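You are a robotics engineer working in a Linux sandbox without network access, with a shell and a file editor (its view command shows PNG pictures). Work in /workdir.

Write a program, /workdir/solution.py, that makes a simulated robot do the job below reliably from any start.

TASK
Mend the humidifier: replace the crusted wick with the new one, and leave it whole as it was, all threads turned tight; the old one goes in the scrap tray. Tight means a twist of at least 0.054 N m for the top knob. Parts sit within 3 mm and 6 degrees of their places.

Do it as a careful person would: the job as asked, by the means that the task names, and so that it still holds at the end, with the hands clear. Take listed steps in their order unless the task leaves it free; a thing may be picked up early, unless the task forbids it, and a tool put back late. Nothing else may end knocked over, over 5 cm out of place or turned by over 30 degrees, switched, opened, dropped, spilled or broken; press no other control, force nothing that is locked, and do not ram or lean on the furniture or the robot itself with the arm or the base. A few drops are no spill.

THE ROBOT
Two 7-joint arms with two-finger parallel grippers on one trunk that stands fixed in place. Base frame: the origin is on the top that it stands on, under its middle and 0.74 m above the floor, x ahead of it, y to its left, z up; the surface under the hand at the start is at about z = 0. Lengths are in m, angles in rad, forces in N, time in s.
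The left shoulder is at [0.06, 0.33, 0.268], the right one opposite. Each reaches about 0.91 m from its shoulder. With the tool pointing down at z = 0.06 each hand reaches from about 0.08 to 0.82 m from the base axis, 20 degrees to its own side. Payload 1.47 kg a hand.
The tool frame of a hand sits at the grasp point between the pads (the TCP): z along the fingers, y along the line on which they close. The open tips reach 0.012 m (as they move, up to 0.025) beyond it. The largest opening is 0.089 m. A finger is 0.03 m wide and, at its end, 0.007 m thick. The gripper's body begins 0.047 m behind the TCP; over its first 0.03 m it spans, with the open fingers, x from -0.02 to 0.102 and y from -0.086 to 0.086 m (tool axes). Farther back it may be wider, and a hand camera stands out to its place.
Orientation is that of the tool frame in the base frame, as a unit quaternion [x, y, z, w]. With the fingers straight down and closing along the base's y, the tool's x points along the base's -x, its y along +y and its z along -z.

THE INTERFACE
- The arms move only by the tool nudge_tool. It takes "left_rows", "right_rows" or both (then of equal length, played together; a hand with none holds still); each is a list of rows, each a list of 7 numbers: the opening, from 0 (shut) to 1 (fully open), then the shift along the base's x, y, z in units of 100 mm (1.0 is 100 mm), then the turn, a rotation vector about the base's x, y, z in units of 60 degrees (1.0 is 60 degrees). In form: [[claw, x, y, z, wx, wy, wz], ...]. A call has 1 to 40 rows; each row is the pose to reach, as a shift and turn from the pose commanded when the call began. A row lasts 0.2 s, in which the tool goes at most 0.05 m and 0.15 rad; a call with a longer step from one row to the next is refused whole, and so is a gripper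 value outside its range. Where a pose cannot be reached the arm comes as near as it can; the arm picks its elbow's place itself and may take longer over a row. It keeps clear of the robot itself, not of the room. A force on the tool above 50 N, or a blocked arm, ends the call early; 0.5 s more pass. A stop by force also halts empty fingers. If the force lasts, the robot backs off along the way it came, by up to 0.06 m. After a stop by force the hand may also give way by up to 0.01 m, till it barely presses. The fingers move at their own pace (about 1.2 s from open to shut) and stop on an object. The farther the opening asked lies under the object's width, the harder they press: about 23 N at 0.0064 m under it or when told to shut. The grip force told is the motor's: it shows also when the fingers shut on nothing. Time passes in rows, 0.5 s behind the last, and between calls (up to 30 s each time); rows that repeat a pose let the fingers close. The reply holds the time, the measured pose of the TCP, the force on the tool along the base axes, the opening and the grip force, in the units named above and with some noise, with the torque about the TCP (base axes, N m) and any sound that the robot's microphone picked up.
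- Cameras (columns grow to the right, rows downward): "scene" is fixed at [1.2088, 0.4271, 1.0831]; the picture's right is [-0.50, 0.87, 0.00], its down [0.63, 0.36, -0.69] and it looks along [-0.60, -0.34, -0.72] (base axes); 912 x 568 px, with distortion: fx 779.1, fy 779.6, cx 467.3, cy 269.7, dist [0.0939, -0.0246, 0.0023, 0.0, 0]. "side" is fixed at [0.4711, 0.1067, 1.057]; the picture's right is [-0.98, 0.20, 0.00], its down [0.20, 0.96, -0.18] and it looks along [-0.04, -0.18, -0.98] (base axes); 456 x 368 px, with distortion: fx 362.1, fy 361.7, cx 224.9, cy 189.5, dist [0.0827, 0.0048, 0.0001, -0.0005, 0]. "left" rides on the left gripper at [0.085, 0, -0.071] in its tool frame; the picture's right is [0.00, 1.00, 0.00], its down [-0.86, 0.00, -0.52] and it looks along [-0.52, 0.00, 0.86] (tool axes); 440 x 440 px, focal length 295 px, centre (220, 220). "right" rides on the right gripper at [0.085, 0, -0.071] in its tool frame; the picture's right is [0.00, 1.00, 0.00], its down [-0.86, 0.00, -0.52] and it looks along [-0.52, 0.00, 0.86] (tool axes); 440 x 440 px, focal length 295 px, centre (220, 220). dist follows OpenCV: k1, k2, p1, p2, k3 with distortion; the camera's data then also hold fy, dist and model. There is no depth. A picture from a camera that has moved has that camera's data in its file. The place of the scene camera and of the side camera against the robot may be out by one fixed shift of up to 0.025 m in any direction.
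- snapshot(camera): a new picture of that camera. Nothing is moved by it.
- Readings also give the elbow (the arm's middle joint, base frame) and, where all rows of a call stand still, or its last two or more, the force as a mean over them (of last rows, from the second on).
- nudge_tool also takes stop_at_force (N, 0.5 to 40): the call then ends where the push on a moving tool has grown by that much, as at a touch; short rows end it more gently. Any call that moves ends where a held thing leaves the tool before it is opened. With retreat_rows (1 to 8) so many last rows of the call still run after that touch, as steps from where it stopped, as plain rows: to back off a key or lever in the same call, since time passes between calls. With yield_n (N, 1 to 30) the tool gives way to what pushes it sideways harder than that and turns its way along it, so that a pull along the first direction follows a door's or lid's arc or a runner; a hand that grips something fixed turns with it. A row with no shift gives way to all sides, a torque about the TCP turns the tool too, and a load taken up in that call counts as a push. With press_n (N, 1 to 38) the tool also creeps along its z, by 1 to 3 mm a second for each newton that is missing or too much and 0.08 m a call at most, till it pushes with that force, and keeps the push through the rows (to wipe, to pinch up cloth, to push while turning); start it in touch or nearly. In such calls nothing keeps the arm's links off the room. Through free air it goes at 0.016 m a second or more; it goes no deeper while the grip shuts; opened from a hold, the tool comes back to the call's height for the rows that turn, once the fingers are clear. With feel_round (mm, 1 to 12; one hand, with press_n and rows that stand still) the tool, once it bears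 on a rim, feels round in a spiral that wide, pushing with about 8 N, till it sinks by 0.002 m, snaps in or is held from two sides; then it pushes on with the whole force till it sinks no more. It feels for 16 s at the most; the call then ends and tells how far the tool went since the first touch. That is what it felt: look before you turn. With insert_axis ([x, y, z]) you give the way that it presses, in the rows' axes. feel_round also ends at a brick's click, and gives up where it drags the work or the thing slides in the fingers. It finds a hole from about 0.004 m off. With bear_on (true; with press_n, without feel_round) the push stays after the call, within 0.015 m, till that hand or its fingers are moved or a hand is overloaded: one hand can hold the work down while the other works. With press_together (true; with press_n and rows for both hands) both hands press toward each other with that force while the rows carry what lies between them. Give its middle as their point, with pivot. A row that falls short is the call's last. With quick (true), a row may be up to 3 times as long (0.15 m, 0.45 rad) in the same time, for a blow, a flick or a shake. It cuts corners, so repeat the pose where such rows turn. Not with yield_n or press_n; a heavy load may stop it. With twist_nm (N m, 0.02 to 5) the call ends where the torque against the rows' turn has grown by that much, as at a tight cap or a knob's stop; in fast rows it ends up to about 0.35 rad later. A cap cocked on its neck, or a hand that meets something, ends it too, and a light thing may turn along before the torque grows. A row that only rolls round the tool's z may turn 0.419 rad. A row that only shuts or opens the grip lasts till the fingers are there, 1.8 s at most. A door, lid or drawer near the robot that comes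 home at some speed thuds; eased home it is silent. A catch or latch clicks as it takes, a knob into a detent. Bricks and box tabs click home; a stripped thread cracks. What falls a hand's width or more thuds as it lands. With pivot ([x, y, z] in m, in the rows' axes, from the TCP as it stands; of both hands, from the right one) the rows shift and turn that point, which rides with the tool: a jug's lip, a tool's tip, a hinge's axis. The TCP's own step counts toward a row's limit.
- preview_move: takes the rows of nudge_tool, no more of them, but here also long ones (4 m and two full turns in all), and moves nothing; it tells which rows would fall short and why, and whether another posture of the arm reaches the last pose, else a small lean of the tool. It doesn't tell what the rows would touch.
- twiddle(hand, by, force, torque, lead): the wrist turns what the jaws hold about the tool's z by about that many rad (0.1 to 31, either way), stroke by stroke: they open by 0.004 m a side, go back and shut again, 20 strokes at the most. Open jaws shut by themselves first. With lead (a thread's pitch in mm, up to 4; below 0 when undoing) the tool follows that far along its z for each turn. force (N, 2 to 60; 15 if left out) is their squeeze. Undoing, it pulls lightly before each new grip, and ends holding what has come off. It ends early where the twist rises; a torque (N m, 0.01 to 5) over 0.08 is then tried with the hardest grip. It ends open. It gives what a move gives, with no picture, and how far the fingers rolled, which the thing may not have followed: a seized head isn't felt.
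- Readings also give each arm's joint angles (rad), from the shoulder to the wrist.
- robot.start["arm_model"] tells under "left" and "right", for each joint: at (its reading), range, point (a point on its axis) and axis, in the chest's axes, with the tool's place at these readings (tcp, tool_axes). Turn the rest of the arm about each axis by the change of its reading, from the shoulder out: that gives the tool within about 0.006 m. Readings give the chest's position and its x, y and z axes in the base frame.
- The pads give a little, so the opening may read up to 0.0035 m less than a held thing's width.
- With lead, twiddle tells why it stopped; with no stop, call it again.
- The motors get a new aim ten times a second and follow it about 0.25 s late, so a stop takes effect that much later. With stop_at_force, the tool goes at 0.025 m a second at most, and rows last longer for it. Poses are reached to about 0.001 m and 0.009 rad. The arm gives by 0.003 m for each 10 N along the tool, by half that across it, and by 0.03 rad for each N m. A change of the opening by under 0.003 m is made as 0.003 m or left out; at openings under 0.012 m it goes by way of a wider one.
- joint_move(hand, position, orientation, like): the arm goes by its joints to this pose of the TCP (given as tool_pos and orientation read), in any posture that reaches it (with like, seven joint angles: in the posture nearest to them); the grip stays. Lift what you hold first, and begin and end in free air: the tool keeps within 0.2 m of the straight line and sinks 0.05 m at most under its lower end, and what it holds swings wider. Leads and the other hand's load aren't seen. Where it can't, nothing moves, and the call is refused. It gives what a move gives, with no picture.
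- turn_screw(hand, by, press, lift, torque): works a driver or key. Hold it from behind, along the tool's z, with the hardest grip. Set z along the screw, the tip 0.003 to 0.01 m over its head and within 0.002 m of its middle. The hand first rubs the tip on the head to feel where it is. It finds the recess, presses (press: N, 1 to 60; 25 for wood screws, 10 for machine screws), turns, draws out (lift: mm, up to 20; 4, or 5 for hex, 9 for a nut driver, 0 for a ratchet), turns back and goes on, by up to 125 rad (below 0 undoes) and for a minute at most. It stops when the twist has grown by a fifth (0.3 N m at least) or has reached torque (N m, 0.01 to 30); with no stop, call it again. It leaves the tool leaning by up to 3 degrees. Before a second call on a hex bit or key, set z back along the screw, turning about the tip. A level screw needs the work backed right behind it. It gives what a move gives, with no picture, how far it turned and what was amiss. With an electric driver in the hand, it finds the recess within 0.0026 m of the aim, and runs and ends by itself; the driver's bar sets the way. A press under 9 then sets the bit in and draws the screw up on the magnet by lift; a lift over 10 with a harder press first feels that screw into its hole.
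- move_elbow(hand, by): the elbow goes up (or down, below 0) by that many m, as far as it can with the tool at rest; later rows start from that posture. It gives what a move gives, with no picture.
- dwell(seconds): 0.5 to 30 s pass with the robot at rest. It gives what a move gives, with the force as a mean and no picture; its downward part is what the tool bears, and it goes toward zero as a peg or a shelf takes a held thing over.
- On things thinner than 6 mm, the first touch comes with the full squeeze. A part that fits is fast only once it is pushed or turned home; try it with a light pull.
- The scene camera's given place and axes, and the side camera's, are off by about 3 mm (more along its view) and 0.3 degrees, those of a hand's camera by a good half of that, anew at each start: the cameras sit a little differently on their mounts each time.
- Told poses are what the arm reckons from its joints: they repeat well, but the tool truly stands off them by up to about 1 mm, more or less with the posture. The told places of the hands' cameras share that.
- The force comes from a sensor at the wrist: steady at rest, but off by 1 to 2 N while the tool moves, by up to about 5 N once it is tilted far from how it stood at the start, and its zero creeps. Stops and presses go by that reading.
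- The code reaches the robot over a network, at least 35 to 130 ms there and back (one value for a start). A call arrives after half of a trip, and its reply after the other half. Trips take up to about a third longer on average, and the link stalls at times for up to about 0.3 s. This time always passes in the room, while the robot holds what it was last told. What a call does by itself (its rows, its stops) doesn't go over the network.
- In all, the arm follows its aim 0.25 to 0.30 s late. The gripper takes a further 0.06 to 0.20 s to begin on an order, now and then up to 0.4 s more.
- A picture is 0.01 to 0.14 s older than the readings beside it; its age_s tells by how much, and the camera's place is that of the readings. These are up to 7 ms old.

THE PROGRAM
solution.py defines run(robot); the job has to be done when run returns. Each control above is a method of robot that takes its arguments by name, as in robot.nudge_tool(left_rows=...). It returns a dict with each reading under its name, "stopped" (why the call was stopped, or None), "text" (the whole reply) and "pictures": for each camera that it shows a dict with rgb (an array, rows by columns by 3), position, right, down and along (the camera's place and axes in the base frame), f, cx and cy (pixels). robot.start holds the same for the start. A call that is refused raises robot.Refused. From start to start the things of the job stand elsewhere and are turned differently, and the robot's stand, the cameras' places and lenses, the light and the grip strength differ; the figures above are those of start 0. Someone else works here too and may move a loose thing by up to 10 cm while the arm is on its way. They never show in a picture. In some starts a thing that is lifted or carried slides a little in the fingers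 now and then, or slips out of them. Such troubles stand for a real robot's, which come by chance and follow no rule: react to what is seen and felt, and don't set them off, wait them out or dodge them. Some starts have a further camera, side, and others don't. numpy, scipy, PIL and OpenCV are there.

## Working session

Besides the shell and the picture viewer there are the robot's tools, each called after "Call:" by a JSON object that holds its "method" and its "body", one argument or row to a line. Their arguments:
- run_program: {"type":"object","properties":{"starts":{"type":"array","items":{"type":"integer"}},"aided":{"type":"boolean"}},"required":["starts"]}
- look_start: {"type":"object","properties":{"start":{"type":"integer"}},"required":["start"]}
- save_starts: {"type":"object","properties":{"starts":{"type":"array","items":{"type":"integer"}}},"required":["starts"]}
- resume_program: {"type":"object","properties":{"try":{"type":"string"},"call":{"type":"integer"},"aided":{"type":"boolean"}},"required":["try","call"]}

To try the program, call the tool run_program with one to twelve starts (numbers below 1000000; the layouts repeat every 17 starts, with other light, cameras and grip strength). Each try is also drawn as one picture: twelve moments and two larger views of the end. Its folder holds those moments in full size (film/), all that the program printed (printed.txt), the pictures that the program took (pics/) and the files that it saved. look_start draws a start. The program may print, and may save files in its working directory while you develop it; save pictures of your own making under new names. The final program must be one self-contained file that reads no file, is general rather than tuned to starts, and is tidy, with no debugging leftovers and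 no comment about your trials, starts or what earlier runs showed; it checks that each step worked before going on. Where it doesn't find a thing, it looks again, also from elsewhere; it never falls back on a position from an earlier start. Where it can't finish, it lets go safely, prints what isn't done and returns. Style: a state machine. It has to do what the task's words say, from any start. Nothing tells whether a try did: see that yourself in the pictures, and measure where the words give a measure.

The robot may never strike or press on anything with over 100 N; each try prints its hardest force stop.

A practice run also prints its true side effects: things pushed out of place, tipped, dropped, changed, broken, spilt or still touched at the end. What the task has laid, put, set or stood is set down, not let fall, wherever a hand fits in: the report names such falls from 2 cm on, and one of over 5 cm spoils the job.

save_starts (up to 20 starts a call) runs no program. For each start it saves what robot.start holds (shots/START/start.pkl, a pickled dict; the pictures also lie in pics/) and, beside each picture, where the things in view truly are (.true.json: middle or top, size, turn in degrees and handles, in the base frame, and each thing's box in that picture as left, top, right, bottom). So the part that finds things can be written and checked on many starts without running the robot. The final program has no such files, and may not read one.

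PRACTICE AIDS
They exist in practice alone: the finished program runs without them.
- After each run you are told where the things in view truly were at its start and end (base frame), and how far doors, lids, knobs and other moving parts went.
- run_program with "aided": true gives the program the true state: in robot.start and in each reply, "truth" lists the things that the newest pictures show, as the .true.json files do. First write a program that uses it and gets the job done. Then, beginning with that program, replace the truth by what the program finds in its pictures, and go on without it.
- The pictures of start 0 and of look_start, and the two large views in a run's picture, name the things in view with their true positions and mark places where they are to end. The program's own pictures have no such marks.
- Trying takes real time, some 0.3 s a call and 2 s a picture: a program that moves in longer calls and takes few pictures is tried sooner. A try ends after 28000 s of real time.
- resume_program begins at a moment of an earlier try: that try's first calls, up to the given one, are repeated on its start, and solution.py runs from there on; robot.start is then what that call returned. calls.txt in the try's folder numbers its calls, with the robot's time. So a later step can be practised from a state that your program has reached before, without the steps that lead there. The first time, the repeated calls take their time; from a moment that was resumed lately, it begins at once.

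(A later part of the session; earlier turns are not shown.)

Call:
{"method": "run_program", "body": {
  "starts": [0,2],
  "aided": true
}}

```text
start 0: the program ran to its end; ended at 263 s after 171 calls; force stops 0; side effects: hu fan is still touched; hu bowl is still touched; picture: runs/011_start0/film.png
truly, at the start (base frame, m): humidifier water bowl middle [0.479, 0.002, 0.094], turned 177.0 degrees; new wick middle [0.264, -0.163, 0.039], turned 168.0 degrees; wick retainer middle [0.479, 0.002, 0.085], turned 177.0 degrees; fan cartridge middle [0.479, 0.002, 0.104], turned 177.0 degrees; humidifier housing middle [0.479, 0.002, 0.094], turned 177.0 degrees; air deflector middle [0.479, 0.002, 0.157], turned 177.0 degrees; top knob middle [0.479, 0.002, 0.176], turned 177.0 degrees; scrap top [0.283, 0.055, 0.013], turned -180.0 degrees; scrap tray middle [0.283, 0.055, 0.02], turned -180.0 degrees; humidifier project board middle [0.488, -0.029, 0.005], turned -180.0 degrees; humidifier leaflet middle [0.617, -0.32, 0.133], turned -177.0 degrees
truly, at the end (base frame, m): humidifier water bowl middle [0.456, -0.031, 0.105], turned -151.0 degrees; new wick middle [0.264, -0.163, 0.039], turned 168.0 degrees; wick retainer middle [0.455, -0.029, 0.096], turned -154.0 degrees; fan cartridge middle [0.456, -0.034, 0.115], turned -155.0 degrees; fan spacer middle [0.464, -0.125, 0.017], turned -179.0 degrees; humidifier housing middle [0.48, 0.22, 0.055], turned -158.0 degrees; air deflector middle [0.63, 0.19, 0.009], turned -157.0 degrees; top knob middle [0.66, 0.055, 0.018], turned -146.0 degrees; crusted wick middle [0.454, -0.021, 0.06], turned -149.0 degrees; scrap top [0.283, 0.054, 0.013], turned -180.0 degrees; humidifier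 project board middle [0.489, -0.03, 0.005], turned -180.0 degrees; scrap tray middle [0.283, 0.054, 0.02], turned -180.0 degrees; humidifier leaflet middle [0.617, -0.32, 0.133], turned -177.0 degrees
ase]
      see p161 humidifier [455.4  -7.8   9.1] d[ 0.  -0.   0.1] lean 0.0 e0.94 c0.37 ERR [-0.6 -0.7] z 0.1 ttilt 0 [find<find_base<find_mounted]
   162 t247.9 l n12 p[446.4  -8.  150.6] miss[-0.7  0.4 18.1] az5 sw46 ti40 F[-1.2  1.7  0.8] Tz0.05 o47.7 stop_ STOP:stopped in row 12 (left hand): the force on the tool changed by as much as was asked; the commanded pose now l [take<take_off]
Setback: the hand met something over the fan.
== take_off call 162 t248 cpu6 held=None stack=3
   164 t249.4 l n4 p[446.3  -8.1 222.4] miss[-0.8  0.3  1. ] az5 sw46 ti40 F[-0.1 -0.5 -0.3] Tz0.04 o46.8  [travel<take]
   165 t250.8 l n4 p[446.5  -7.4 221.1] miss[-0.6  0.9 -0.3] az4 sw46 ti14 F[ 0.1 -0.3  0.1] Tz0.01 o46.8  [travel<take]
      see p166 humidifier [453.2  -9.9   9. ] d[-2.1 -2.2  0. ] lean 0.0 e0.96 c0.27 ERR [-0.9  0.1] z 0.0 ttilt 0 [find<find_base<find_mounted]
   167 t252.7 l n6 p[444.4 -10.7 182.1] miss[-0.4 -0.2 -0.4] az5 sw46 ti40 F[-0.2 -0.5  0. ] Tz0.04 o46.8  [take<take_off]
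      see p168 humidifier [453.6 -10.1   9.2] d[ 0.6 -0.2  0.2] lean 0.1 e0.95 c0.05 ERR [-0.3  0.1] z 0.2 ttilt 0 [find<find_base<find_mounted]
      see p168 humidifier [431.7 -22.2   8.6] d[ 0.1  0.2 -0.4] lean 0.1 e0.27 c0.15 ERR [-22.3 -11.9] z -0.4 ttilt 0 [search<find<find_base]
      see p168 humidifier [453.6 -10.1   9.2] d[-0.2  0.6  0.2] lean 0.1 e0.96 c0.05 ERR [-0.3  0.1] z 0.2 ttilt 0 [search<find<find_base]
      see p168 humidifier [470.4  84.3   8.8] d[ 0.9  0.6 -0.2] lean 0.0 e0.30 c0.14 ERR [16.3 94.4] z -0.2 ttilt 0 [search<find<find_base]
   169 t256.0 l n8 p[444.2 120.6 219.7] miss[ 0.5  0.8 -0.4] az4 sw33 ti0 F[-0.1 -0.2 -0.1] Tz0.00 o46.8  [travel<lookouts]
      see p170 humidifier [453.4 -10.1   9.3] d[ 0.9 -1.2  0.3] lean 0.1 e0.96 c0.40 ERR [-0.5  0.2] z 0.3 ttilt 0 [search<find<find_base]
      see p170 humidifier [445.8 -10.7  11.4] d[ 5.2 -0.6  2.4] lean 0.0 e0.31 c0.31 ERR [-8.1 -0.6] z 2.4 ttilt 0 [search<find<find_base]
      see p170 humidifier [453.4 -10.1   9.2] d[ 0.  -0.   0.2] lean 0.1 e0.96 c0.40 ERR [-0.5  0.1] z 0.2 ttilt 0 [find<find_base<find_mounted]
   171 t263.2 l n12 p[445.2  -8.9 153.6] miss[ 0.   1.6 21.1] az5 sw46 ti40 F[-0.7  1.7  1. ] Tz0.05 o47.7 stop_ STOP:stopped in row 12 (left hand): the force on the tool changed by as much as was asked; the commanded pose now l [take<take_off]
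Setback: the hand met something over the fan.
The job is not done: the hand met something over the fan.
END t 263.2 calls 171 cpu 6.832529987

start 2: the program ran to its end; ended at 261 s after 170 calls; force stops 0; side effects: hu bowl is still touched; picture: runs/011_start2/film.png
truly, at the start (base frame, m): humidifier water bowl middle [0.356, 0.006, 0.094], turned 14.0 degrees; new wick middle [0.622, 0.127, 0.039], turned 157.0 degrees; wick retainer middle [0.356, 0.006, 0.085], turned 14.0 degrees; fan cartridge middle [0.357, 0.006, 0.104], turned 14.0 degrees; humidifier housing middle [0.356, 0.006, 0.094], turned 14.0 degrees; air deflector middle [0.356, 0.006, 0.157], turned 14.0 degrees; top knob middle [0.356, 0.006, 0.176], turned 14.0 degrees; scrap top [0.604, -0.047, 0.013], turned -2.0 degrees; humidifier leaflet middle [0.407, 0.339, 0.133], turned -1.0 degrees; humidifier project board middle [0.402, 0.045, 0.005], turned -2.0 degrees
truly, at the end (base frame, m): humidifier water bowl middle [0.355, 0.021, 0.101], turned 12.0 degrees; new wick middle [0.622, 0.127, 0.039], turned 157.0 degrees; wick retainer middle [0.355, 0.02, 0.092], turned 9.0 degrees; fan cartridge middle [0.355, 0.023, 0.111], turned 10.0 degrees; fan spacer middle [0.24, 0.056, 0.017], turned 33.0 degrees; humidifier housing middle [0.51, -0.214, 0.055], turned -19.0 degrees; air deflector middle [0.299, 0.146, 0.018], turned 5.0 degrees; top knob middle [0.464, 0.101, 0.018], turned 37.0 degrees; crusted wick middle [0.354, 0.015, 0.054], turned 11.0 degrees; scrap top [0.604, -0.047, 0.013], turned -2.0 degrees; humidifier project board middle [0.402, 0.045, 0.005], turned -2.0 degrees; scrap tray middle [0.604, -0.047, 0.02], turned -2.0 degrees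; humidifier leaflet middle [0.407, 0.339, 0.133], turned -1.0 degrees
 over the fan.
== take_off call 161 t247 cpu7 held=None stack=3
   163 t248.6 r n3 p[350.  -21.9 222.4] miss[-0.3  0.7  0.4] az4 sw42 ti33 F[-0.6 -1.4  1.5] Tz0.09 o46.7  [travel<take]
   164 t249.9 r n3 p[345.7   9.9 222.2] miss[-0.7  1.6  0.6] az4 sw46 ti15 F[-0.1 -0.7  1. ] Tz0.01 o46.7  [travel<take]
      see p165 humidifier [356.3   9.3   8.8] d[ 1.6  0.4 -0.2] lean 0.1 e0.94 c0.27 ERR [ 0.3 -0.4] z -0.2 ttilt 0 [find<find_base<find_mounted]
   166 t251.9 r n6 p[347.2   9.7 182.9] miss[-0.8  0.6  0.4] az4 sw46 ti41 F[-0.8 -1.6  2.1] Tz0.14 o46.7  [take<take_off]
      see p167 humidifier [357.1   9.2   9.3] d[ 0.8 -0.4  0.3] lean 0.2 e0.91 c0.09 ERR [ 1.  -0.2] z 0.3 ttilt 0 [find<find_base<find_mounted]
      see p167 humidifier [425.3 101.9   8.6] d[-0.2  1.3 -0.4] lean 0.1 e0.20 c0.08 ERR [69.3 92.1] z -0.4 ttilt 0 [search<find<find_base]
      see p167 humidifier [357.    9.2   9.3] d[-0.2 -0.3  0.3] lean 0.2 e0.91 c0.09 ERR [ 1.  -0.2] z 0.3 ttilt 0 [search<find<find_base]
      see p167 humidifier [446.8 104.5   8.4] d[ 2.2  2.1 -0.6] lean 0.0 e0.19 c0.07 ERR [90.8 94.5] z -0.6 ttilt 0 [search<find<find_base]
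      see p167 humidifier [357.    9.2   9.3] d[-0.7  0.6  0.3] lean 0.2 e0.91 c0.09 ERR [ 1.  -0.2] z 0.3 ttilt 0 [search<find<find_base]
   168 t254.6 r n8 p[ 365.3 -119.6  220.9] miss[0.1 0.5 0.8] az4 sw31 ti1 F[ 0.3  0.1 -0.4] Tz-0.01 o46.7  [travel<lookouts]
      see p169 humidifier [355.7   9.1   8.1] d[ 0.5  0.6 -0.9] lean 0.0 e0.92 c0.25 ERR [-0.3 -0.9] z -0.9 ttilt 0 [search<find<find_base]
      see p169 humidifier [423.2 119.    9.8] d[-6.4  5.7  0.8] lean 0.0 e0.20 c0.12 ERR [ 67.2 109. ] z 0.8 ttilt 0 [search<find<find_base]
      see p169 humidifier [402.4  99.7   8.6] d[ 1.7 -0.3 -0.4] lean 0.0 e0.23 c0.10 ERR [46.4 89.7] z -0.4 ttilt 0 [search<find<find_base]
      see p169 humidifier [355.7   9.1   8.1] d[-0.2  1.5 -0.9] lean 0.0 e0.93 c0.25 ERR [-0.3 -0.9] z -0.9 ttilt 0 [search<find<find_base]
      see p169 humidifier [355.7   9.1   8.4] d[-0.  -0.1 -0.6] lean 0.0 e0.92 c0.25 ERR [-0.3 -0.9] z -0.6 ttilt 0 [find<find_base<find_mounted]
   170 t260.7 r n12 p[350.  -11.7 167.3] miss[  2.6 -20.2  34.8] az4 sw43 ti35 F[-1.1 -3.5  1.6] Tz0.11 o46.4 stop_ STOP:stopped in row 9 (right hand): the force on the tool changed by as much as was asked; the commanded pose now l [take<take_off]
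Setback: the hand met something over the fan.
The job is not done: the hand met something over the fan.
END t 260.7 calls 170 cpu 7.121463135
```

```bash
cd /workdir; grep -v "search<" runs/011_start0/printed.txt | cut -c1-200 | head -150
```

```text
== survey call 0 t0 cpu1 held=None stack=-1
   1 t1.7 l n4 p[269.9 221.2 419.9] miss[-0.1  1.2 -0.1] az-0 sw27 ti0 F[-0.2 -0.1  0.3] Tz0.01 o88.8  [survey<run]
   3 t3.2 r n4 p[ 270.  -220.2  420.5] miss[ 0.  -0.2  0.5] az0 sw27 ti0 F[0.6 0.  0.3] Tz0.00 o88.8  [survey<run]
   5 t5.5 r n8 p[ 300.1 -400.1  419.4] miss[ 0.1 -0.1 -0.6] az-61 sw45 ti0 F[ 0.  -0.3  0. ] Tz0.02 o88.8  [survey<run]
== calibrate call 5 t6 cpu2 held=None stack=7
   6 t9.3 l n9 p[461.9  18.3 234.4] miss[ 0.1  0.3 -0.6] az7 sw45 ti0 F[ 0.  -0.1 -0.1] Tz0.01 o43.2  [travel<calibrate]
      see p7 humidifier [481.1   3.    5.8] d[-0.5  0.4 -3.2] lean 0.1 e0.92 c0.29 ERR [1.9 1. ] z -3.2 ttilt 0 [find<find_base<calibrate]
   8 t10.8 l n4 p[461.9  18.7 234.5] miss[ 0.1  0.7 -0.5] az96 sw134 ti0 F[-0.1  0.  -0.3] Tz0.02 o43.2  [roll<calibrate]
      see p9 humidifier [478.4   4.3   5.6] d[-2.5  1.3 -3.4] lean 0.1 e0.93 c0.37 ERR [-0.7  2.1] z -3.4 ttilt 0 [find<find_base<calibrate]
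   10 t12.3 l n4 p[461.7  18.1 234.5] miss[-0.1  0.1 -0.5] az-175 sw223 ti0 F[0.  0.1 0. ] Tz0.00 o43.2  [roll<calibrate]
      see p11 humidifier [477.    1.    5.7] d[-1.3 -3.1 -3.3] lean 0.1 e0.89 c0.25 ERR [-1.9 -1.1] z -3.3 ttilt 0 [find<find_base<calibrate]
   12 t13.9 l n4 p[462.1  18.7 234.8] miss[ 0.3  0.7 -0.2] az-86 sw312 ti0 F[ 0.3  0.3 -0.3] Tz0.00 o43.2  [roll<calibrate]
      see p13 humidifier [480.1   0.1   5.9] d[ 3.  -0.8 -3.1] lean 0.1 e0.94 c0.31 ERR [ 1.2 -1.7] z -3.1 ttilt 0 [find<find_base<calibrate]
   mount mm [-0.8  0.1 -4.2] mrad [ 0.5 -0.1  0.3]
== unscrew call 13 t14 cpu2 held=None stack=7
   14 t15.1 l n1 p[479.7   3.1 225. ] miss[ 0.5  1.1 -0.3] az-87 sw311 ti0 F[ 0.   0.  -0.2] Tz0.00 o43.2  [travel<grip_knob]
   15 t18.2 l n12 p[479.5   2.4 225.4] miss[0.3 0.4 0.1] az19 sw57 ti0 F[-0.1 -0.1  0.1] Tz0.00 o36.0  [roll<grip_knob]
      see p16 humidifier [479.1   2.1   9.1] d[-0.1  0.   0.1] lean 0.0 e0.91 c0.37 ERR [ 0.2 -0. ] z 0.1 ttilt 0 [find<find_base<see_knob]
      see p16 knob [479.2   2.  167.2] d[-0.   0.   0.2] lean 0.0 e0.90 c0.73 ERR [0.2 0. ] z 0.2 ttilt 0 [see_knob<grip_knob<unscrew]
   17 t20.2 l n3 p[479.    2.9 195.1] miss[-0.2  0.9 -0.4] az19 sw57 ti0 F[ 0.  -0.1 -0.1] Tz0.00 o36.0 stop_ [grip_knob<unscrew]
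   18 t21.9 l n1 p[479.2   2.  195.3] miss[ 0.   0.  -0.2] az19 sw57 ti0 F[ 0.3 -0.9  0.2] Tz0.00 o27.6  [grip<grip]
   19 t25.2 l n12 p[479.    2.6 196.5] miss[-0.2  0.6  0.1] az-75 sw323 ti0 F[-1.2  0.7  3.9] Tz-0.01 o27.6 press [roll<stroke]
   20 t29.1 l n13 p[478.4   2.4 193.9] miss[-0.8  0.4 -2.6] az17 sw55 ti0 F[ 0.   0.1 -0.1] Tz0.01 o36.9  [roll<grip_knob]
      see p21 humidifier [478.8   2.3   8.9] d[-0.4  0.3 -0.1] lean 0.1 e0.90 c0.33 ERR [-0.4 -0.6] z -0.1 ttilt 0 [find<find_base<see_knob]
      see p21 knob [478.6   2.5 167.9] d[-0.   0.  -0.2] lean 0.0 e0.93 c0.51 ERR [-0.4 -0.5] z -0.1 ttilt 0 [see_knob<grip_knob<unscrew]
   22 t30.1 l n1 p[478.6   2.7 193.9] miss[ 0.   0.3 -2.3] az17 sw55 ti0 F[ 0.   0.1 -0.1] Tz0.00 o36.9  [grip_knob<unscrew]
   23 t31.8 l n1 p[478.5   2.6 194. ] miss[-0.1  0.2 -2.2] az17 sw55 ti0 F[-0.5  0.   2.5] Tz-0.01 o27.6  [grip<grip]
   24 t35.1 l n12 p[479.2   3.  194.8] miss[ 0.6  0.6 -2.3] az-77 sw321 ti0 F[-0.7  0.7  6.4] Tz-0.01 o27.6 press [roll<stroke]
   25 t38.9 l n13 p[478.8   2.7 192.5] miss[ 0.2  0.3 -2.3] az11 sw50 ti0 F[0.  0.  0.3] Tz0.00 o36.9  [roll<grip_knob]
      see p26 humidifier [479.2   2.4   9.3] d[ 0.6 -0.   0.3] lean 0.1 e0.88 c0.38 ERR [ 0.1 -0.4] z 0.3 ttilt 0 [find<find_base<see_knob]
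      see p26 knob [479.1   2.6 169.2] d[-0.  -0.   0.4] lean 0.0 e0.88 c0.53 ERR [ 0.1 -0.4] z 0.2 ttilt 0 [see_knob<grip_knob<unscrew]
   27 t39.9 l n1 p[478.3   3.1 195.4] miss[-0.8  0.5 -2.1] az12 sw50 ti0 F[ 0.1 -0.2  0.3] Tz0.00 o36.9  [grip_knob<unscrew]
   28 t41.6 l n1 p[478.8   2.8 194.6] miss[-0.3  0.2 -2.9] az12 sw50 ti0 F[-1.9 -1.   0.5] Tz-0.01 o27.6  [grip<grip]
   29 t45.0 l n12 p[479.1   3.4 195.3] miss[ 0.   0.8 -3.1] az-80 sw318 ti0 F[-4.   0.6  5.8] Tz-0.01 o27.6 press [roll<stroke]
   30 t48.8 l n13 p[478.7   2.8 192. ] miss[-0.4  0.2 -3.3] az9 sw47 ti0 F[ 0.3  0.  -0.2] Tz0.01 o36.9  [roll<grip_knob]
      see p31 humidifier [478.9   2.5   9.1] d[-0.2 -0.1  0.1] lean 0.1 e0.87 c0.41 ERR [ 0.1 -0.3] z 0.1 ttilt 0 [find<find_base<see_knob]
      see p31 knob [479.1   2.7 169.8] d[-0.   0.  -0.3] lean 0.0 e0.85 c0.55 ERR [ 0.1 -0.3] z -0.2 ttilt 0 [see_knob<grip_knob<unscrew]
   32 t49.8 l n1 p[479.3   2.5 198.2] miss[ 0.2 -0.2  0.1] az10 sw48 ti0 F[0.  0.1 0. ] Tz0.00 o36.9  [grip_knob<unscrew]
   33 t51.5 l n1 p[478.9   2.7 198.3] miss[-0.2  0.   0.2] az10 sw48 ti1 F[ 0.4 -0.8  0.2] Tz-0.01 o27.6  [grip<grip]
   34 t55.0 l n12 p[479.5   2.8 199.3] miss[0.4 0.1 0.2] az-82 sw316 ti0 F[-2.1  1.1  5.4] Tz-0.02 o27.3 press [roll<stroke]
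   35 t59.2 l n13 p[479.2   2.9 196. ] miss[ 0.1  0.2 -3.3] az7 sw45 ti1 F[-0.2 -0.1  0.1] Tz0.00 o36.3  [roll<grip_knob]
      see p36 humidifier [479.4   2.8   9. ] d[ 0.2  0.1 -0. ] lean 0.1 e0.89 c0.38 ERR [-0.8 -0.3] z -0.0 ttilt 0 [find<find_base<see_knob]
      see p36 knob [479.2   2.7 170.7] d[-0.   0.  -0.1] lean 0.0 e0.92 c0.53 ERR [-0.8 -0.3] z 0.7 ttilt 0 [see_knob<grip_knob<unscrew]
   37 t60.1 l n1 p[479.5   2.6 199.7] miss[ 0.3 -0.1  0.7] az8 sw46 ti0 F[-0.1  0.   0.1] Tz0.00 o36.3  [grip_knob<unscrew]
   38 t61.9 l n1 p[479.4   2.6 199.7] miss[ 0.2 -0.1  0.7] az8 sw46 ti0 F[0.  0.1 0.2] Tz-0.01 o27.3  [grip<grip]
   39 t65.3 l n12 p[479.7   3.  200.4] miss[0.5 0.3 0.5] az-82 sw316 ti0 F[-2.9  1.9  6.2] Tz-0.01 o27.3 press [roll<stroke]
   40 t69.3 l n13 p[479.7   3.6 197. ] miss[ 0.5  0.9 -3.4] az7 sw45 ti0 F[0.  0.3 0.4] Tz0.00 o36.3  [roll<grip_knob]
      see p41 humidifier [479.8   2.5   9.3] d[ 0.6 -0.2  0.3] lean 0.1 e0.89 c0.38 ERR [-0.3 -0.3] z 0.3 ttilt 0 [find<find_base<see_knob]
      see p41 knob [479.7   2.8 172. ] d[-0.   0.1  0.4] lean 0.0 e0.87 c0.52 ERR [-0.3 -0.2] z 1.0 ttilt 0 [see_knob<grip_knob<unscrew]
   42 t70.4 l n1 p[479.2   1.8 200.1] miss[-0.5 -0.9 -0.2] az7 sw45 ti0 F[ 0.  -0.1  0.1] Tz0.01 o36.3  [grip_knob<unscrew]
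   43 t72.1 l n1 p[479.2   2.5 200. ] miss[-0.5 -0.2 -0.3] az7 sw45 ti0 F[-0.1  0.7  0.2] Tz0.00 o27.3  [grip<grip]
   44 t75.5 l n12 p[479.5   2.9 200.7] miss[-0.2  0.2 -0.6] az-84 sw314 ti0 F[-1.2  3.   4.6] Tz-0.01 o27.3 press [roll<stroke]
   45 t79.4 l n13 p[478.6   2.1 197.8] miss[-1.1 -0.6 -2.9] az5 sw43 ti0 F[0.2 0.1 0. ] Tz0.00 o36.3  [roll<grip_knob]
      see p46 humidifier [479.1   2.8   9.1] d[-0.6  0.   0.1] lean 0.1 e0.88 c0.39 ERR [-0.8 -0.4] z 0.1 ttilt 0 [find<find_base<see_knob]
      see p46 knob [479.2   2.6 172.8] d[-0.   0.  -0.2] lean 0.0 e0.92 c0.53 ERR [-0.8 -0.4] z 0.8 ttilt 0 [see_knob<grip_knob<unscrew]
   47 t80.3 l n1 p[480.1   2.6 201.2] miss[ 0.9 -0.   0.1] az6 sw43 ti0 F[ 0.2 -0.1  0.2] Tz0.00 o36.3  [grip_knob<unscrew]
   48 t82.2 l n1 p[480.    2.5 201.1] miss[ 0.8 -0.1  0. ] az6 sw43 ti0 F[ 0.1 -0.1  0.3] Tz0.01 o27.3  [grip<grip]
   49 t85.6 l n12 p[479.8   2.  202. ] miss[ 0.6 -0.6  0. ] az-84 sw314 ti0 F[-2.   1.3  4.7] Tz-0.01 o27.3 press [roll<stroke]
   50 t89.8 l n13 p[479.9   2.9 199.3] miss[ 0.7  0.3 -2.7] az5 sw43 ti0 F[ 0.2 -0.2  0.1] Tz0.00 o36.3  [roll<grip_knob]
      see p51 humidifier [479.5   2.5   9.2] d[ 0.2 -0.1  0.2] lean 0.0 e0.90 c0.40 ERR [-0.6  0.5] z 0.2 ttilt 0 [find<find_base<see_knob]
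      see p51 knob [479.4   2.5 173.8] d[-0. -0.  0.] lean 0.0 e0.88 c0.56 ERR [-0.6  0.5] z 0.8 ttilt 0 [see_knob<grip_knob<unscrew]
   52 t90.7 l n1 p[479.9   3.  199.2] miss[ 0.5  0.5 -2.8] az5 sw43 ti0 F[ 0.  -0.2  0. ] Tz0.00 o36.3  [grip_knob<unscrew]
   53 t92.5 l n1 p[479.9   2.6 199.3] miss[ 0.5  0.1 -2.7] az5 sw43 ti0 F[ 0.  -0.2  0.2] Tz0.01 o27.3  [grip<grip]
   54 t95.8 l n12 p[480.   2. 200.] miss[ 0.6 -0.5 -3. ] az-85 sw313 ti0 F[-1.6  1.4  4.6] Tz0.00 o27.3 press [roll<stroke]
   55 t97.0 l n3 p[479.9   2.1 200.1] miss[ 0.5 -0.4 -3.9] az-86 sw312 ti0 F[ 0.9 -0.7 -2. ] Tz0.01 o27.3  [knob_is_free<unscrew]
   56 t97.8 l n1 p[479.4   3.  200.2] miss[-0.   0.5  0.2] az-85 sw313 ti0 F[ 0.7 -0.9 -1.9] Tz0.01 o27.3  [knob_is_free<unscrew]
   57 t101.4 l n13 p[479.8   3.2 200.8] miss[0.4 0.7 0.8] az4 sw42 ti0 F[ 0.1  0.2 -0.2] Tz0.00 o36.3  [roll<grip_knob]
      see p58 humidifier [479.9   3.2   9.2] d[0.5 0.7 0.2] lean 0.1 e0.90 c0.38 ERR [-0.3  0.1] z 0.2 ttilt 0 [find<find_base<see_knob]
      see p58 knob [479.7   3.1 174.7] d[-0.   0.   0.2] lean 0.0 e0.88 c0.53 ERR [-0.3  0.1] z 0.7 ttilt 0 [see_knob<grip_knob<unscrew]
   59 t102.4 l n1 p[480.    3.1 203.7] miss[ 0.3 -0.   0.7] az5 sw43 ti0 F[0.2 0.  0. ] Tz0.00 o36.3  [grip_knob<unscrew]
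   60 t104.3 l n1 p[480.    3.1 203.4] miss[ 0.3 -0.   0.4] az5 sw43 ti0 F[0.1 0.  0.2] Tz0.00 o27.3  [grip<grip]
   61 t107.7 l n12 p[480.5   3.  203.4] miss[ 0.8 -0.1 -0.5] az-86 sw312 ti0 F[-1.1  1.3  4.8] Tz0.00 o27.3 press [roll<stroke]
   62 t108.9 l n3 p[480.1   3.  204. ] miss[ 0.4 -0.1 -3.4] az-86 sw312 ti0 F[ 0.1 -0.3  0.2] Tz0.01 o27.3  [knob_is_free<unscrew]
   63 t110.0 l n2 p[479.4   3.4 225.9] miss[-0.7  0.4  0.6] az-86 sw312 ti0 F[ 0.1 -0.1  0. ] Tz0.00 o27.3  [lift<unscrew]
      see p64 knob [479.5   3.  196.6] d[ 0.1 -0.4 -1. ] lean 0.0 e0.82 c0.61 ERR [-0.5 -0. ] z -0.4 ttilt 0 [measure_hold<look<lift]
   65 t113.2 l n12 p[480.    3.5 225.2] miss[-0.1  0.5 -0.1] az4 sw42 ti0 F[ 0.1 -0.2  0.3] Tz0.00 o27.3  [roll<unscrew]
== park call 65 t113 cpu3 held=knob stack=6
   67 t115.7 l n7 p[659.3  54.7 226.4] miss[-0.5  0.1  0.1] az48 sw72 ti0 F[-0.1 -0.1  0.2] Tz0.01 o27.3  [travel<park]
      see p68 knob [659.6  55.3 196.9] d[ 0.2  0.2 -0.2] lean 0.2 e0.92 c0.44 ERR [-0.4 -0.7] z -0.1 ttilt 0 [measure_hold<look<park]
   69 t117.8 l n6 p[659.4  54.7  88.1] miss[-0.3  0.2 -0.4] az48 sw72 ti0 F[ 0.  -0.1 -0.2] Tz0.01 o27.3  [set_down<park]
   70 t121.6 l n14 p[660.2  54.6  38.2] miss[ 0.5  0.1 11.7] az48 sw72 ti0 F[-0.1 -0.1  0.8] Tz0.01 o27.3 stop_ STOP:stopped in row 11 (left hand): the force on the tool changed by as much as was aske
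   71 t123.6 l n5 p[659.7  54.7  88.8] miss[-0.   0.2  0.6] az48 sw72 ti0 F[-0.2 -0.1  0.1] Tz0.00 o43.5  [let_go<set_down]
      see p72 knob [660.4  55.2   9.2] d[-0.1  0.   0.2] lean 0.0 e0.90 c0.76 ERR [0.4 0.2] z 0.2 ttilt 0 [find<find_lying<set_down]
== take_off call 72 t124 cpu4 held=None stack=6
   74 t125.8 l n6 p[659.6  54.7 220.9] miss[-0.1  0.2  0.3] az48 sw72 ti0 F[ 0.  -0.1  0.2] Tz0.00 o43.2  [travel<take]
   75 t127.7 l n6 p[479.4   3.7 220.5] miss[-0.3  0.6 -0. ] az7 sw45 ti0 F[ 0.2 -0.1  0.2] Tz0.00 o39.3  [travel<take]
      see p76 humidifier [480.1   3.3   9.1] d[0.3 0.2 0.1] lean 0.0 e0.90 c0.38 ERR [-0.   0.3] z 0.1 ttilt 0 [find<find_base<find_mounted]
   77 t128.9 l n2 p[479.6   3.6 221.4] miss[-0.4  0.3  0.4] az7 sw45 ti0 F[ 0.  -0.1  0.2] Tz0.01 o39.3  [take<take_off]
      see p78 humidifier [479.8   3.1   9.1] d[-0.2 -0.1  0.1] lean 0.0 e0.90 c0.35 ERR [-0.2  0. ] z 0.1 ttilt 0 [find<find_base<find_mounted]
   79 t131.3 l n4 p[479.5   3.8 178.8] miss[-0.3  0.8 -0.1] az7 sw45 ti0 F[-0.1  0.   0.4] Tz0.00 o39.3 stop_ [take<take_off]
   80 t133.0 l n1 p[479.5   3.8 178.9] miss[-0.3  0.8 -0. ] az7 sw45 ti0 F[-0.2 -0.2  0.5] Tz0.00 o23.7  [grip<grip]
   81 t134.4 l n4 p[479.4   3.6 227.2] miss[-0.4  0.6  0.2] az7 sw45 ti0 F[ 0.2  0.  -0.2] Tz0.00 o23.7  [lift<take_off]
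      see p82 deflector [479.6   3.5 197.3] d[-0. -0.  0.] lean 0.5 e0.67 c0.55 ERR [-0.4 -0.4] z 0.3 ttilt 0 [measure_hold<look<lift]
== park call 82 t134 cpu4 held=deflector stack=5
   84 t136.9 l n8 p[629.8 190.4 227.4] miss[-0.1  0.6  0.5] az31 sw45 ti0 F[-0.2 -0.6  0.1] Tz0.00 o23.7  [travel<park]
      see p85 deflector [629.9 190.7 197.3] d[ 0.1  0.2 -0.3] lean 0.4 e0.85 c0.52 ERR [-0.  -0.3] z 1.3 ttilt 0 [measure_hold<look<park]
   86 t138.9 l n6 p[630.  189.7  80. ] miss[ 0.3 -0.1 -0.1] az31 sw45 ti0 F[ 0.  -0.4 -0.2] Tz0.00 o23.7  [set_down<park]
   87 t142.6 l n14 p[630.2 190.2  30.3] miss[ 0.5  0.4 12.2] az31 sw45 ti0 F[-0.2  0.1  1.2] Tz0.00 o23.7 stop_ STOP:stopped in row 10 (left hand): the force on the tool changed by as much as was aske
   88 t144.6 l n5 p[629.2 190.9  79.8] miss[-0.5  1.1 -0.5] az31 sw45 ti0 F[ 0.  -0.1  0.1] Tz0.00 o39.6  [let_go<set_down]
      see p89 deflector [630.9 190.9  -1.2] d[ 0.4  0.4 -1.2] lean 0.0 e0.97 c0.82 ERR [0.9 0.9] z -1.2 ttilt 0 [find<find_lying<set_down]
== take_off call 89 t145 cpu4 held=None stack=5
   91 t146.6 l n6 p[628.8 189.9 221.2] miss[-0.9  0.1  0.3] az31 sw45 ti0 F[-0.1 -0.1  0.1] Tz0.00 o39.6  [travel<take]
   92 t148.3 l n6 p[479.3   3.7 221.1] miss[-0.5  0.7  0.2] az7 sw45 ti0 F[ 0.6 -0.3 -0.2] Tz0.00 o43.5  [travel<take]
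      see p93 humidifier [480.5   3.9   8.8] d[ 0.7  0.9 -0.2] lean 0.1 e0.86 c0.53 ERR [0.3 0.8] z -0.2 ttilt 0 [find<find_base<find_mounted]
   94 t149.5 l n2 p[479.6   4.7 212.5] miss[-0.7  0.9 -0.3] az7 sw45 ti0 F[ 0.1 -0.1  0.3] Tz0.00 o43.5  [take<take_off]
      see p95 humidifier [480.    3.4   8.9] d[-0.3 -0.4 -0.1] lean 0.0 e0.87 c0.49 ERR [-0.1  0.3] z -0.1 ttilt 0 [find<find_base<find_mounted]
   96 t152.2 l n4 p[480.2   4.2 162.6] miss[ 0.3  0.9 -0.2] az7 sw45 ti0 F[ 0.1 -0.2  0.3] Tz0.01 o43.5 stop_ [take<take_off]
   97 t154.1 l n1 p[480.1   3.7 162.5] miss[ 0.2  0.4 -0.3] az7 sw45 ti0 F[ 0.  -0.2  0.2] Tz0.01 o27.6  [grip<grip]
   98 t156.9 l n11 p[479.5   4.4 315.1] miss[-0.4  1.1 -0. ] az7 sw45 ti0 F[ 0.1 -0.3 -1.1] Tz-0.01 o27.6  [lift<take_off]
      see p99 housing [479.2   4.4 191.7] d[ 0.2 -0.4  0. ] lean 0.0 e0.85 c0.51 ERR [0.2 0.5] z 0.7 ttilt 0 [measure_hold<look<lift]
== park call 99 t157 cpu4 held=housing stack=4
   101 t159.4 l n8 p[479.8 220.5 314.8] miss[-0.5  0.5  0.1] az30 sw45 ti0 F[ 0.3 -0.3 -0.7] Tz-0.01 o27.6  [travel<park]
      see p102 housing [479.3 220.8 191.3] d[ 0.1 -0.  -0. ] lean 0.2 e0.84 c0.53 ERR [ 0.4 -0.3] z 0.3 ttilt 0 [measure_hold<look<park]
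   103 t161.3 l n6 p[479.9 220.3 173.7] miss[-0.4  0.3  0.2] az30 sw45 ti0 F[ 0.1 -0.1 -0.8] Tz0.00 o27.6  [set_down<park]
   104 t164.9 l n14 p[480.4 220.1 123.3] miss[ 0.1  0.1 11.8] az30 sw45 ti0 F[ 0.2 -0.1  0.5] Tz-0.01 o27.6 stop_ STOP:stopped in row 10 (left hand): the force on the tool changed by as much as was as
   105 t166.9 l n5 p[480.  220.7 173.5] miss[-0.3  0.7  0.2] az30 sw45 ti0 F[ 0.3 -0.3  0. ] Tz0.00 o44.1  [let_go<set_down]
      see p106 housing [480.2 220.3  -0.2] d[ 0.3  0.2 -0.2] lean 0.0 e0.86 c0.62 ERR [0.2 0.3] z -0.2 ttilt 0 [find<find_lying<set_down]
== take_off call 106 t167 cpu4 held=None stack=4
   108 t168.3 l n3 p[480.2 220.7 221.5] miss[-0.1  0.7  0.9] az30 sw45 ti0 F[ 0.1 -0.2 -0.2] Tz0.00 o44.1  [travel<take]
   109 t170.1 l n6 p[479.7   3.1 221.2] miss[-0.2 -0.2  0.8] az7 sw45 ti0 F[ 0.2 -0.1  0.1] Tz0.00 o36.0  [travel<take]
      see p110 humidifier [480.3   3.    9.4] d[ 0.4 -0.2  0.4] lean 0.1 e0.90 c0.24 ERR [0.2 0.3] z 0.4 ttilt 0 [find<find_base<find_mounted]
   111 t171.2 l n2 p[479.5   3.5 195.3] miss[-0.7  0.2  0.8] az7 sw45 ti0 F[ 0.  -0.1  0.1] Tz0.00 o36.0  [take<take_off]
      see p112 humidifier [480.3   3.1   9.7] d[ 0.1 -0.2  0.7] lean 0.1 e0.96 c0.24 ERR [0.1 0.1] z 0.7 ttilt 0 [find<find_base<find_mounted]
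   113 t174.0 l n4 p[479.9   4.2 144.4] miss[-0.2  1.1 -0.1] az7 sw45 ti0 F[ 0.  -0.1  0.2] Tz0.01 o36.0 stop_ [take<take_off]
   114 t175.9 l n1 p[479.9   3.7 144.7] miss[-0.2  0.6  0.2] az7 sw45 ti0 F[ 0.2 -0.2  0.4] Tz0.00 o19.5  [grip<grip]
   115 t177.7 l n6 p[479.8   3.8 225.6] miss[-0.3  0.7 -0.2] az7 sw45 ti0 F[ 0.  -0.4 -0.1] Tz0.00 o19.5  [lift<take_off]
      see p116 spacer [481.    4.2 195.7] d[ 1.2  0.2 -1.2] lean 0.1 e0.93 c0.27 ERR [1.  0.2] z -1.3 ttilt 0 [measure_hold<look<lift]
== park call 116 t178 cpu5 held=spacer stack=3
   118 t179.7 l n5 p[ 463.2 -124.5  226.8] miss[-0.6  1.  -0.1] az10 sw58 ti1 F[ 0.  -0.1  0. ] Tz0.00 o19.5  [travel<park]
      see p119 spacer [ 464.6 -123.9  196.6] d[ 0.3  0.  -0.4] lean 0.2 e0.93 c0.28 ERR [1.7 0.1] z -1.4 ttilt 0 [measure_hold<look<park]
   120 t181.6 l n6 p[ 463.  -125.5   90.4] miss[-0.5  0.   1.2] az10 sw58 ti0 F[ 0.  -0.1  0.1] Tz0.00 o19.5  [set_down<park]
   121 t185.4 l n14 p[ 463.5 -125.1   37.8] miss[ 0.   0.4 10.6] az10 sw58 ti0 F[ 0.3 -0.3  0.8] Tz0.00 o19.5 stop_ STOP:stopped in row 11 (left hand): the force on the tool changed by as much as was 
   122 t187.4 l n5 p[ 462.9 -125.1   87.9] miss[-0.6  0.4  0.1] az10 sw58 ti0 F[ 0.4 -0.2  0. ] Tz0.01 o35.7  [let_go<set_down]
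      see p123 spacer [ 463.4 -125.2    9. ] d[-1.5 -0.6 -0. ] lean 0.0 e0.97 c0.59 ERR [-0.6 -0.2] z -0.0 ttilt 0 [find<find_lying<set_down]
== take_off call 123 t187 cpu5 held=None stack=3
   125 t189.4 l n6 p[ 463.1 -125.1  222. ] miss[-0.4  0.4  0.5] az10 sw58 ti0 F[0.1 0.1 0.1] Tz0.00 o35.7  [travel<take]
   126 t190.9 l n4 p[471.    3.1 222.9] miss[-0.8  1.   0.2] az7 sw46 ti14 F[-0.2 -0.2  0.2] Tz0.01 o46.8  [travel<take]
      see p127 humidifier [479.9   2.9   9.2] d[-0.2 -0.2  0.2] lean 0.1 e0.94 c0.23 ERR [-0.3  0.1] z 0.2 ttilt 0 [find<find_base<find_mounted]
   128 t192.8 l n6 p[470.8   1.7 182.2] miss[-0.7 -0.3 -0.3] az7 sw46 ti40 F[-0.2 -0.6 -0.2] Tz0.05 o46.8  [take<take_off]
      see p129 humidifier [479.8   3.    9.4] d[ 0.1 -0.1  0.4] lean 0.0 e0.96 c0.04 ERR [-0.1 -0.1] z 0.4 ttilt 0 [find<find_base<find_mounted]
   130 t195.4 l n8 p[463.1 132.3 220.4] miss[-0.7  0.2  0.3] az7 sw33 ti0 F[0.2 0.  0. ] Tz0.00 o46.8  [travel<lookouts]
      see p131 humidifier [479.7   2.5   9.3] d[ 0.  -0.   0.3] lean 0.1 e0.95 c0.40 ERR [-0.3 -0.2] z 0.3 ttilt 0 [find<find_base<find_mounted]
   132 t202.6 l n12 p[470.5   2.3 154.8] miss[-0.9  0.5 22.3] az7 sw46 ti40 F[-1.4  1.6  0.5] Tz0.00 o47.1 stop_ STOP:stopped in row 11 (left hand): the force on the tool changed by as much as was ask
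Setback: the hand met something over the fan.
== take_off call 132 t203 cpu5 held=None stack=3
   134 t204.1 l n4 p[471.4   2.  222.3] miss[-0.   0.2  0.9] az7 sw46 ti40 F[-0.1 -0.5 -0.1] Tz0.03 o46.8  [travel<take]
   135 t205.5 l n4 p[471.4   2.  221.8] miss[-0.   0.2  0.3] az7 sw46 ti14 F[ 0.1 -0.2  0. ] Tz0.01 o46.8  [travel<take]
      see p136 humidifier [475.7  -2.    9.1] d[-4.  -4.8  0.1] lean 0.1 e0.37 c0.11 ERR [7.6 1.4] z 0.1 ttilt 0 [find<find_base<find_mounted]
      see p136 humidifier [468.1  -2.6   9.3] d[0.  0.  0.3] lean 0.0 e0.95 c0.23 ERR [0.1 0.3] z 0.3 ttilt 0 [find<find_base<find_mounted]
Setback: the humidifier stands elsewhere.
```

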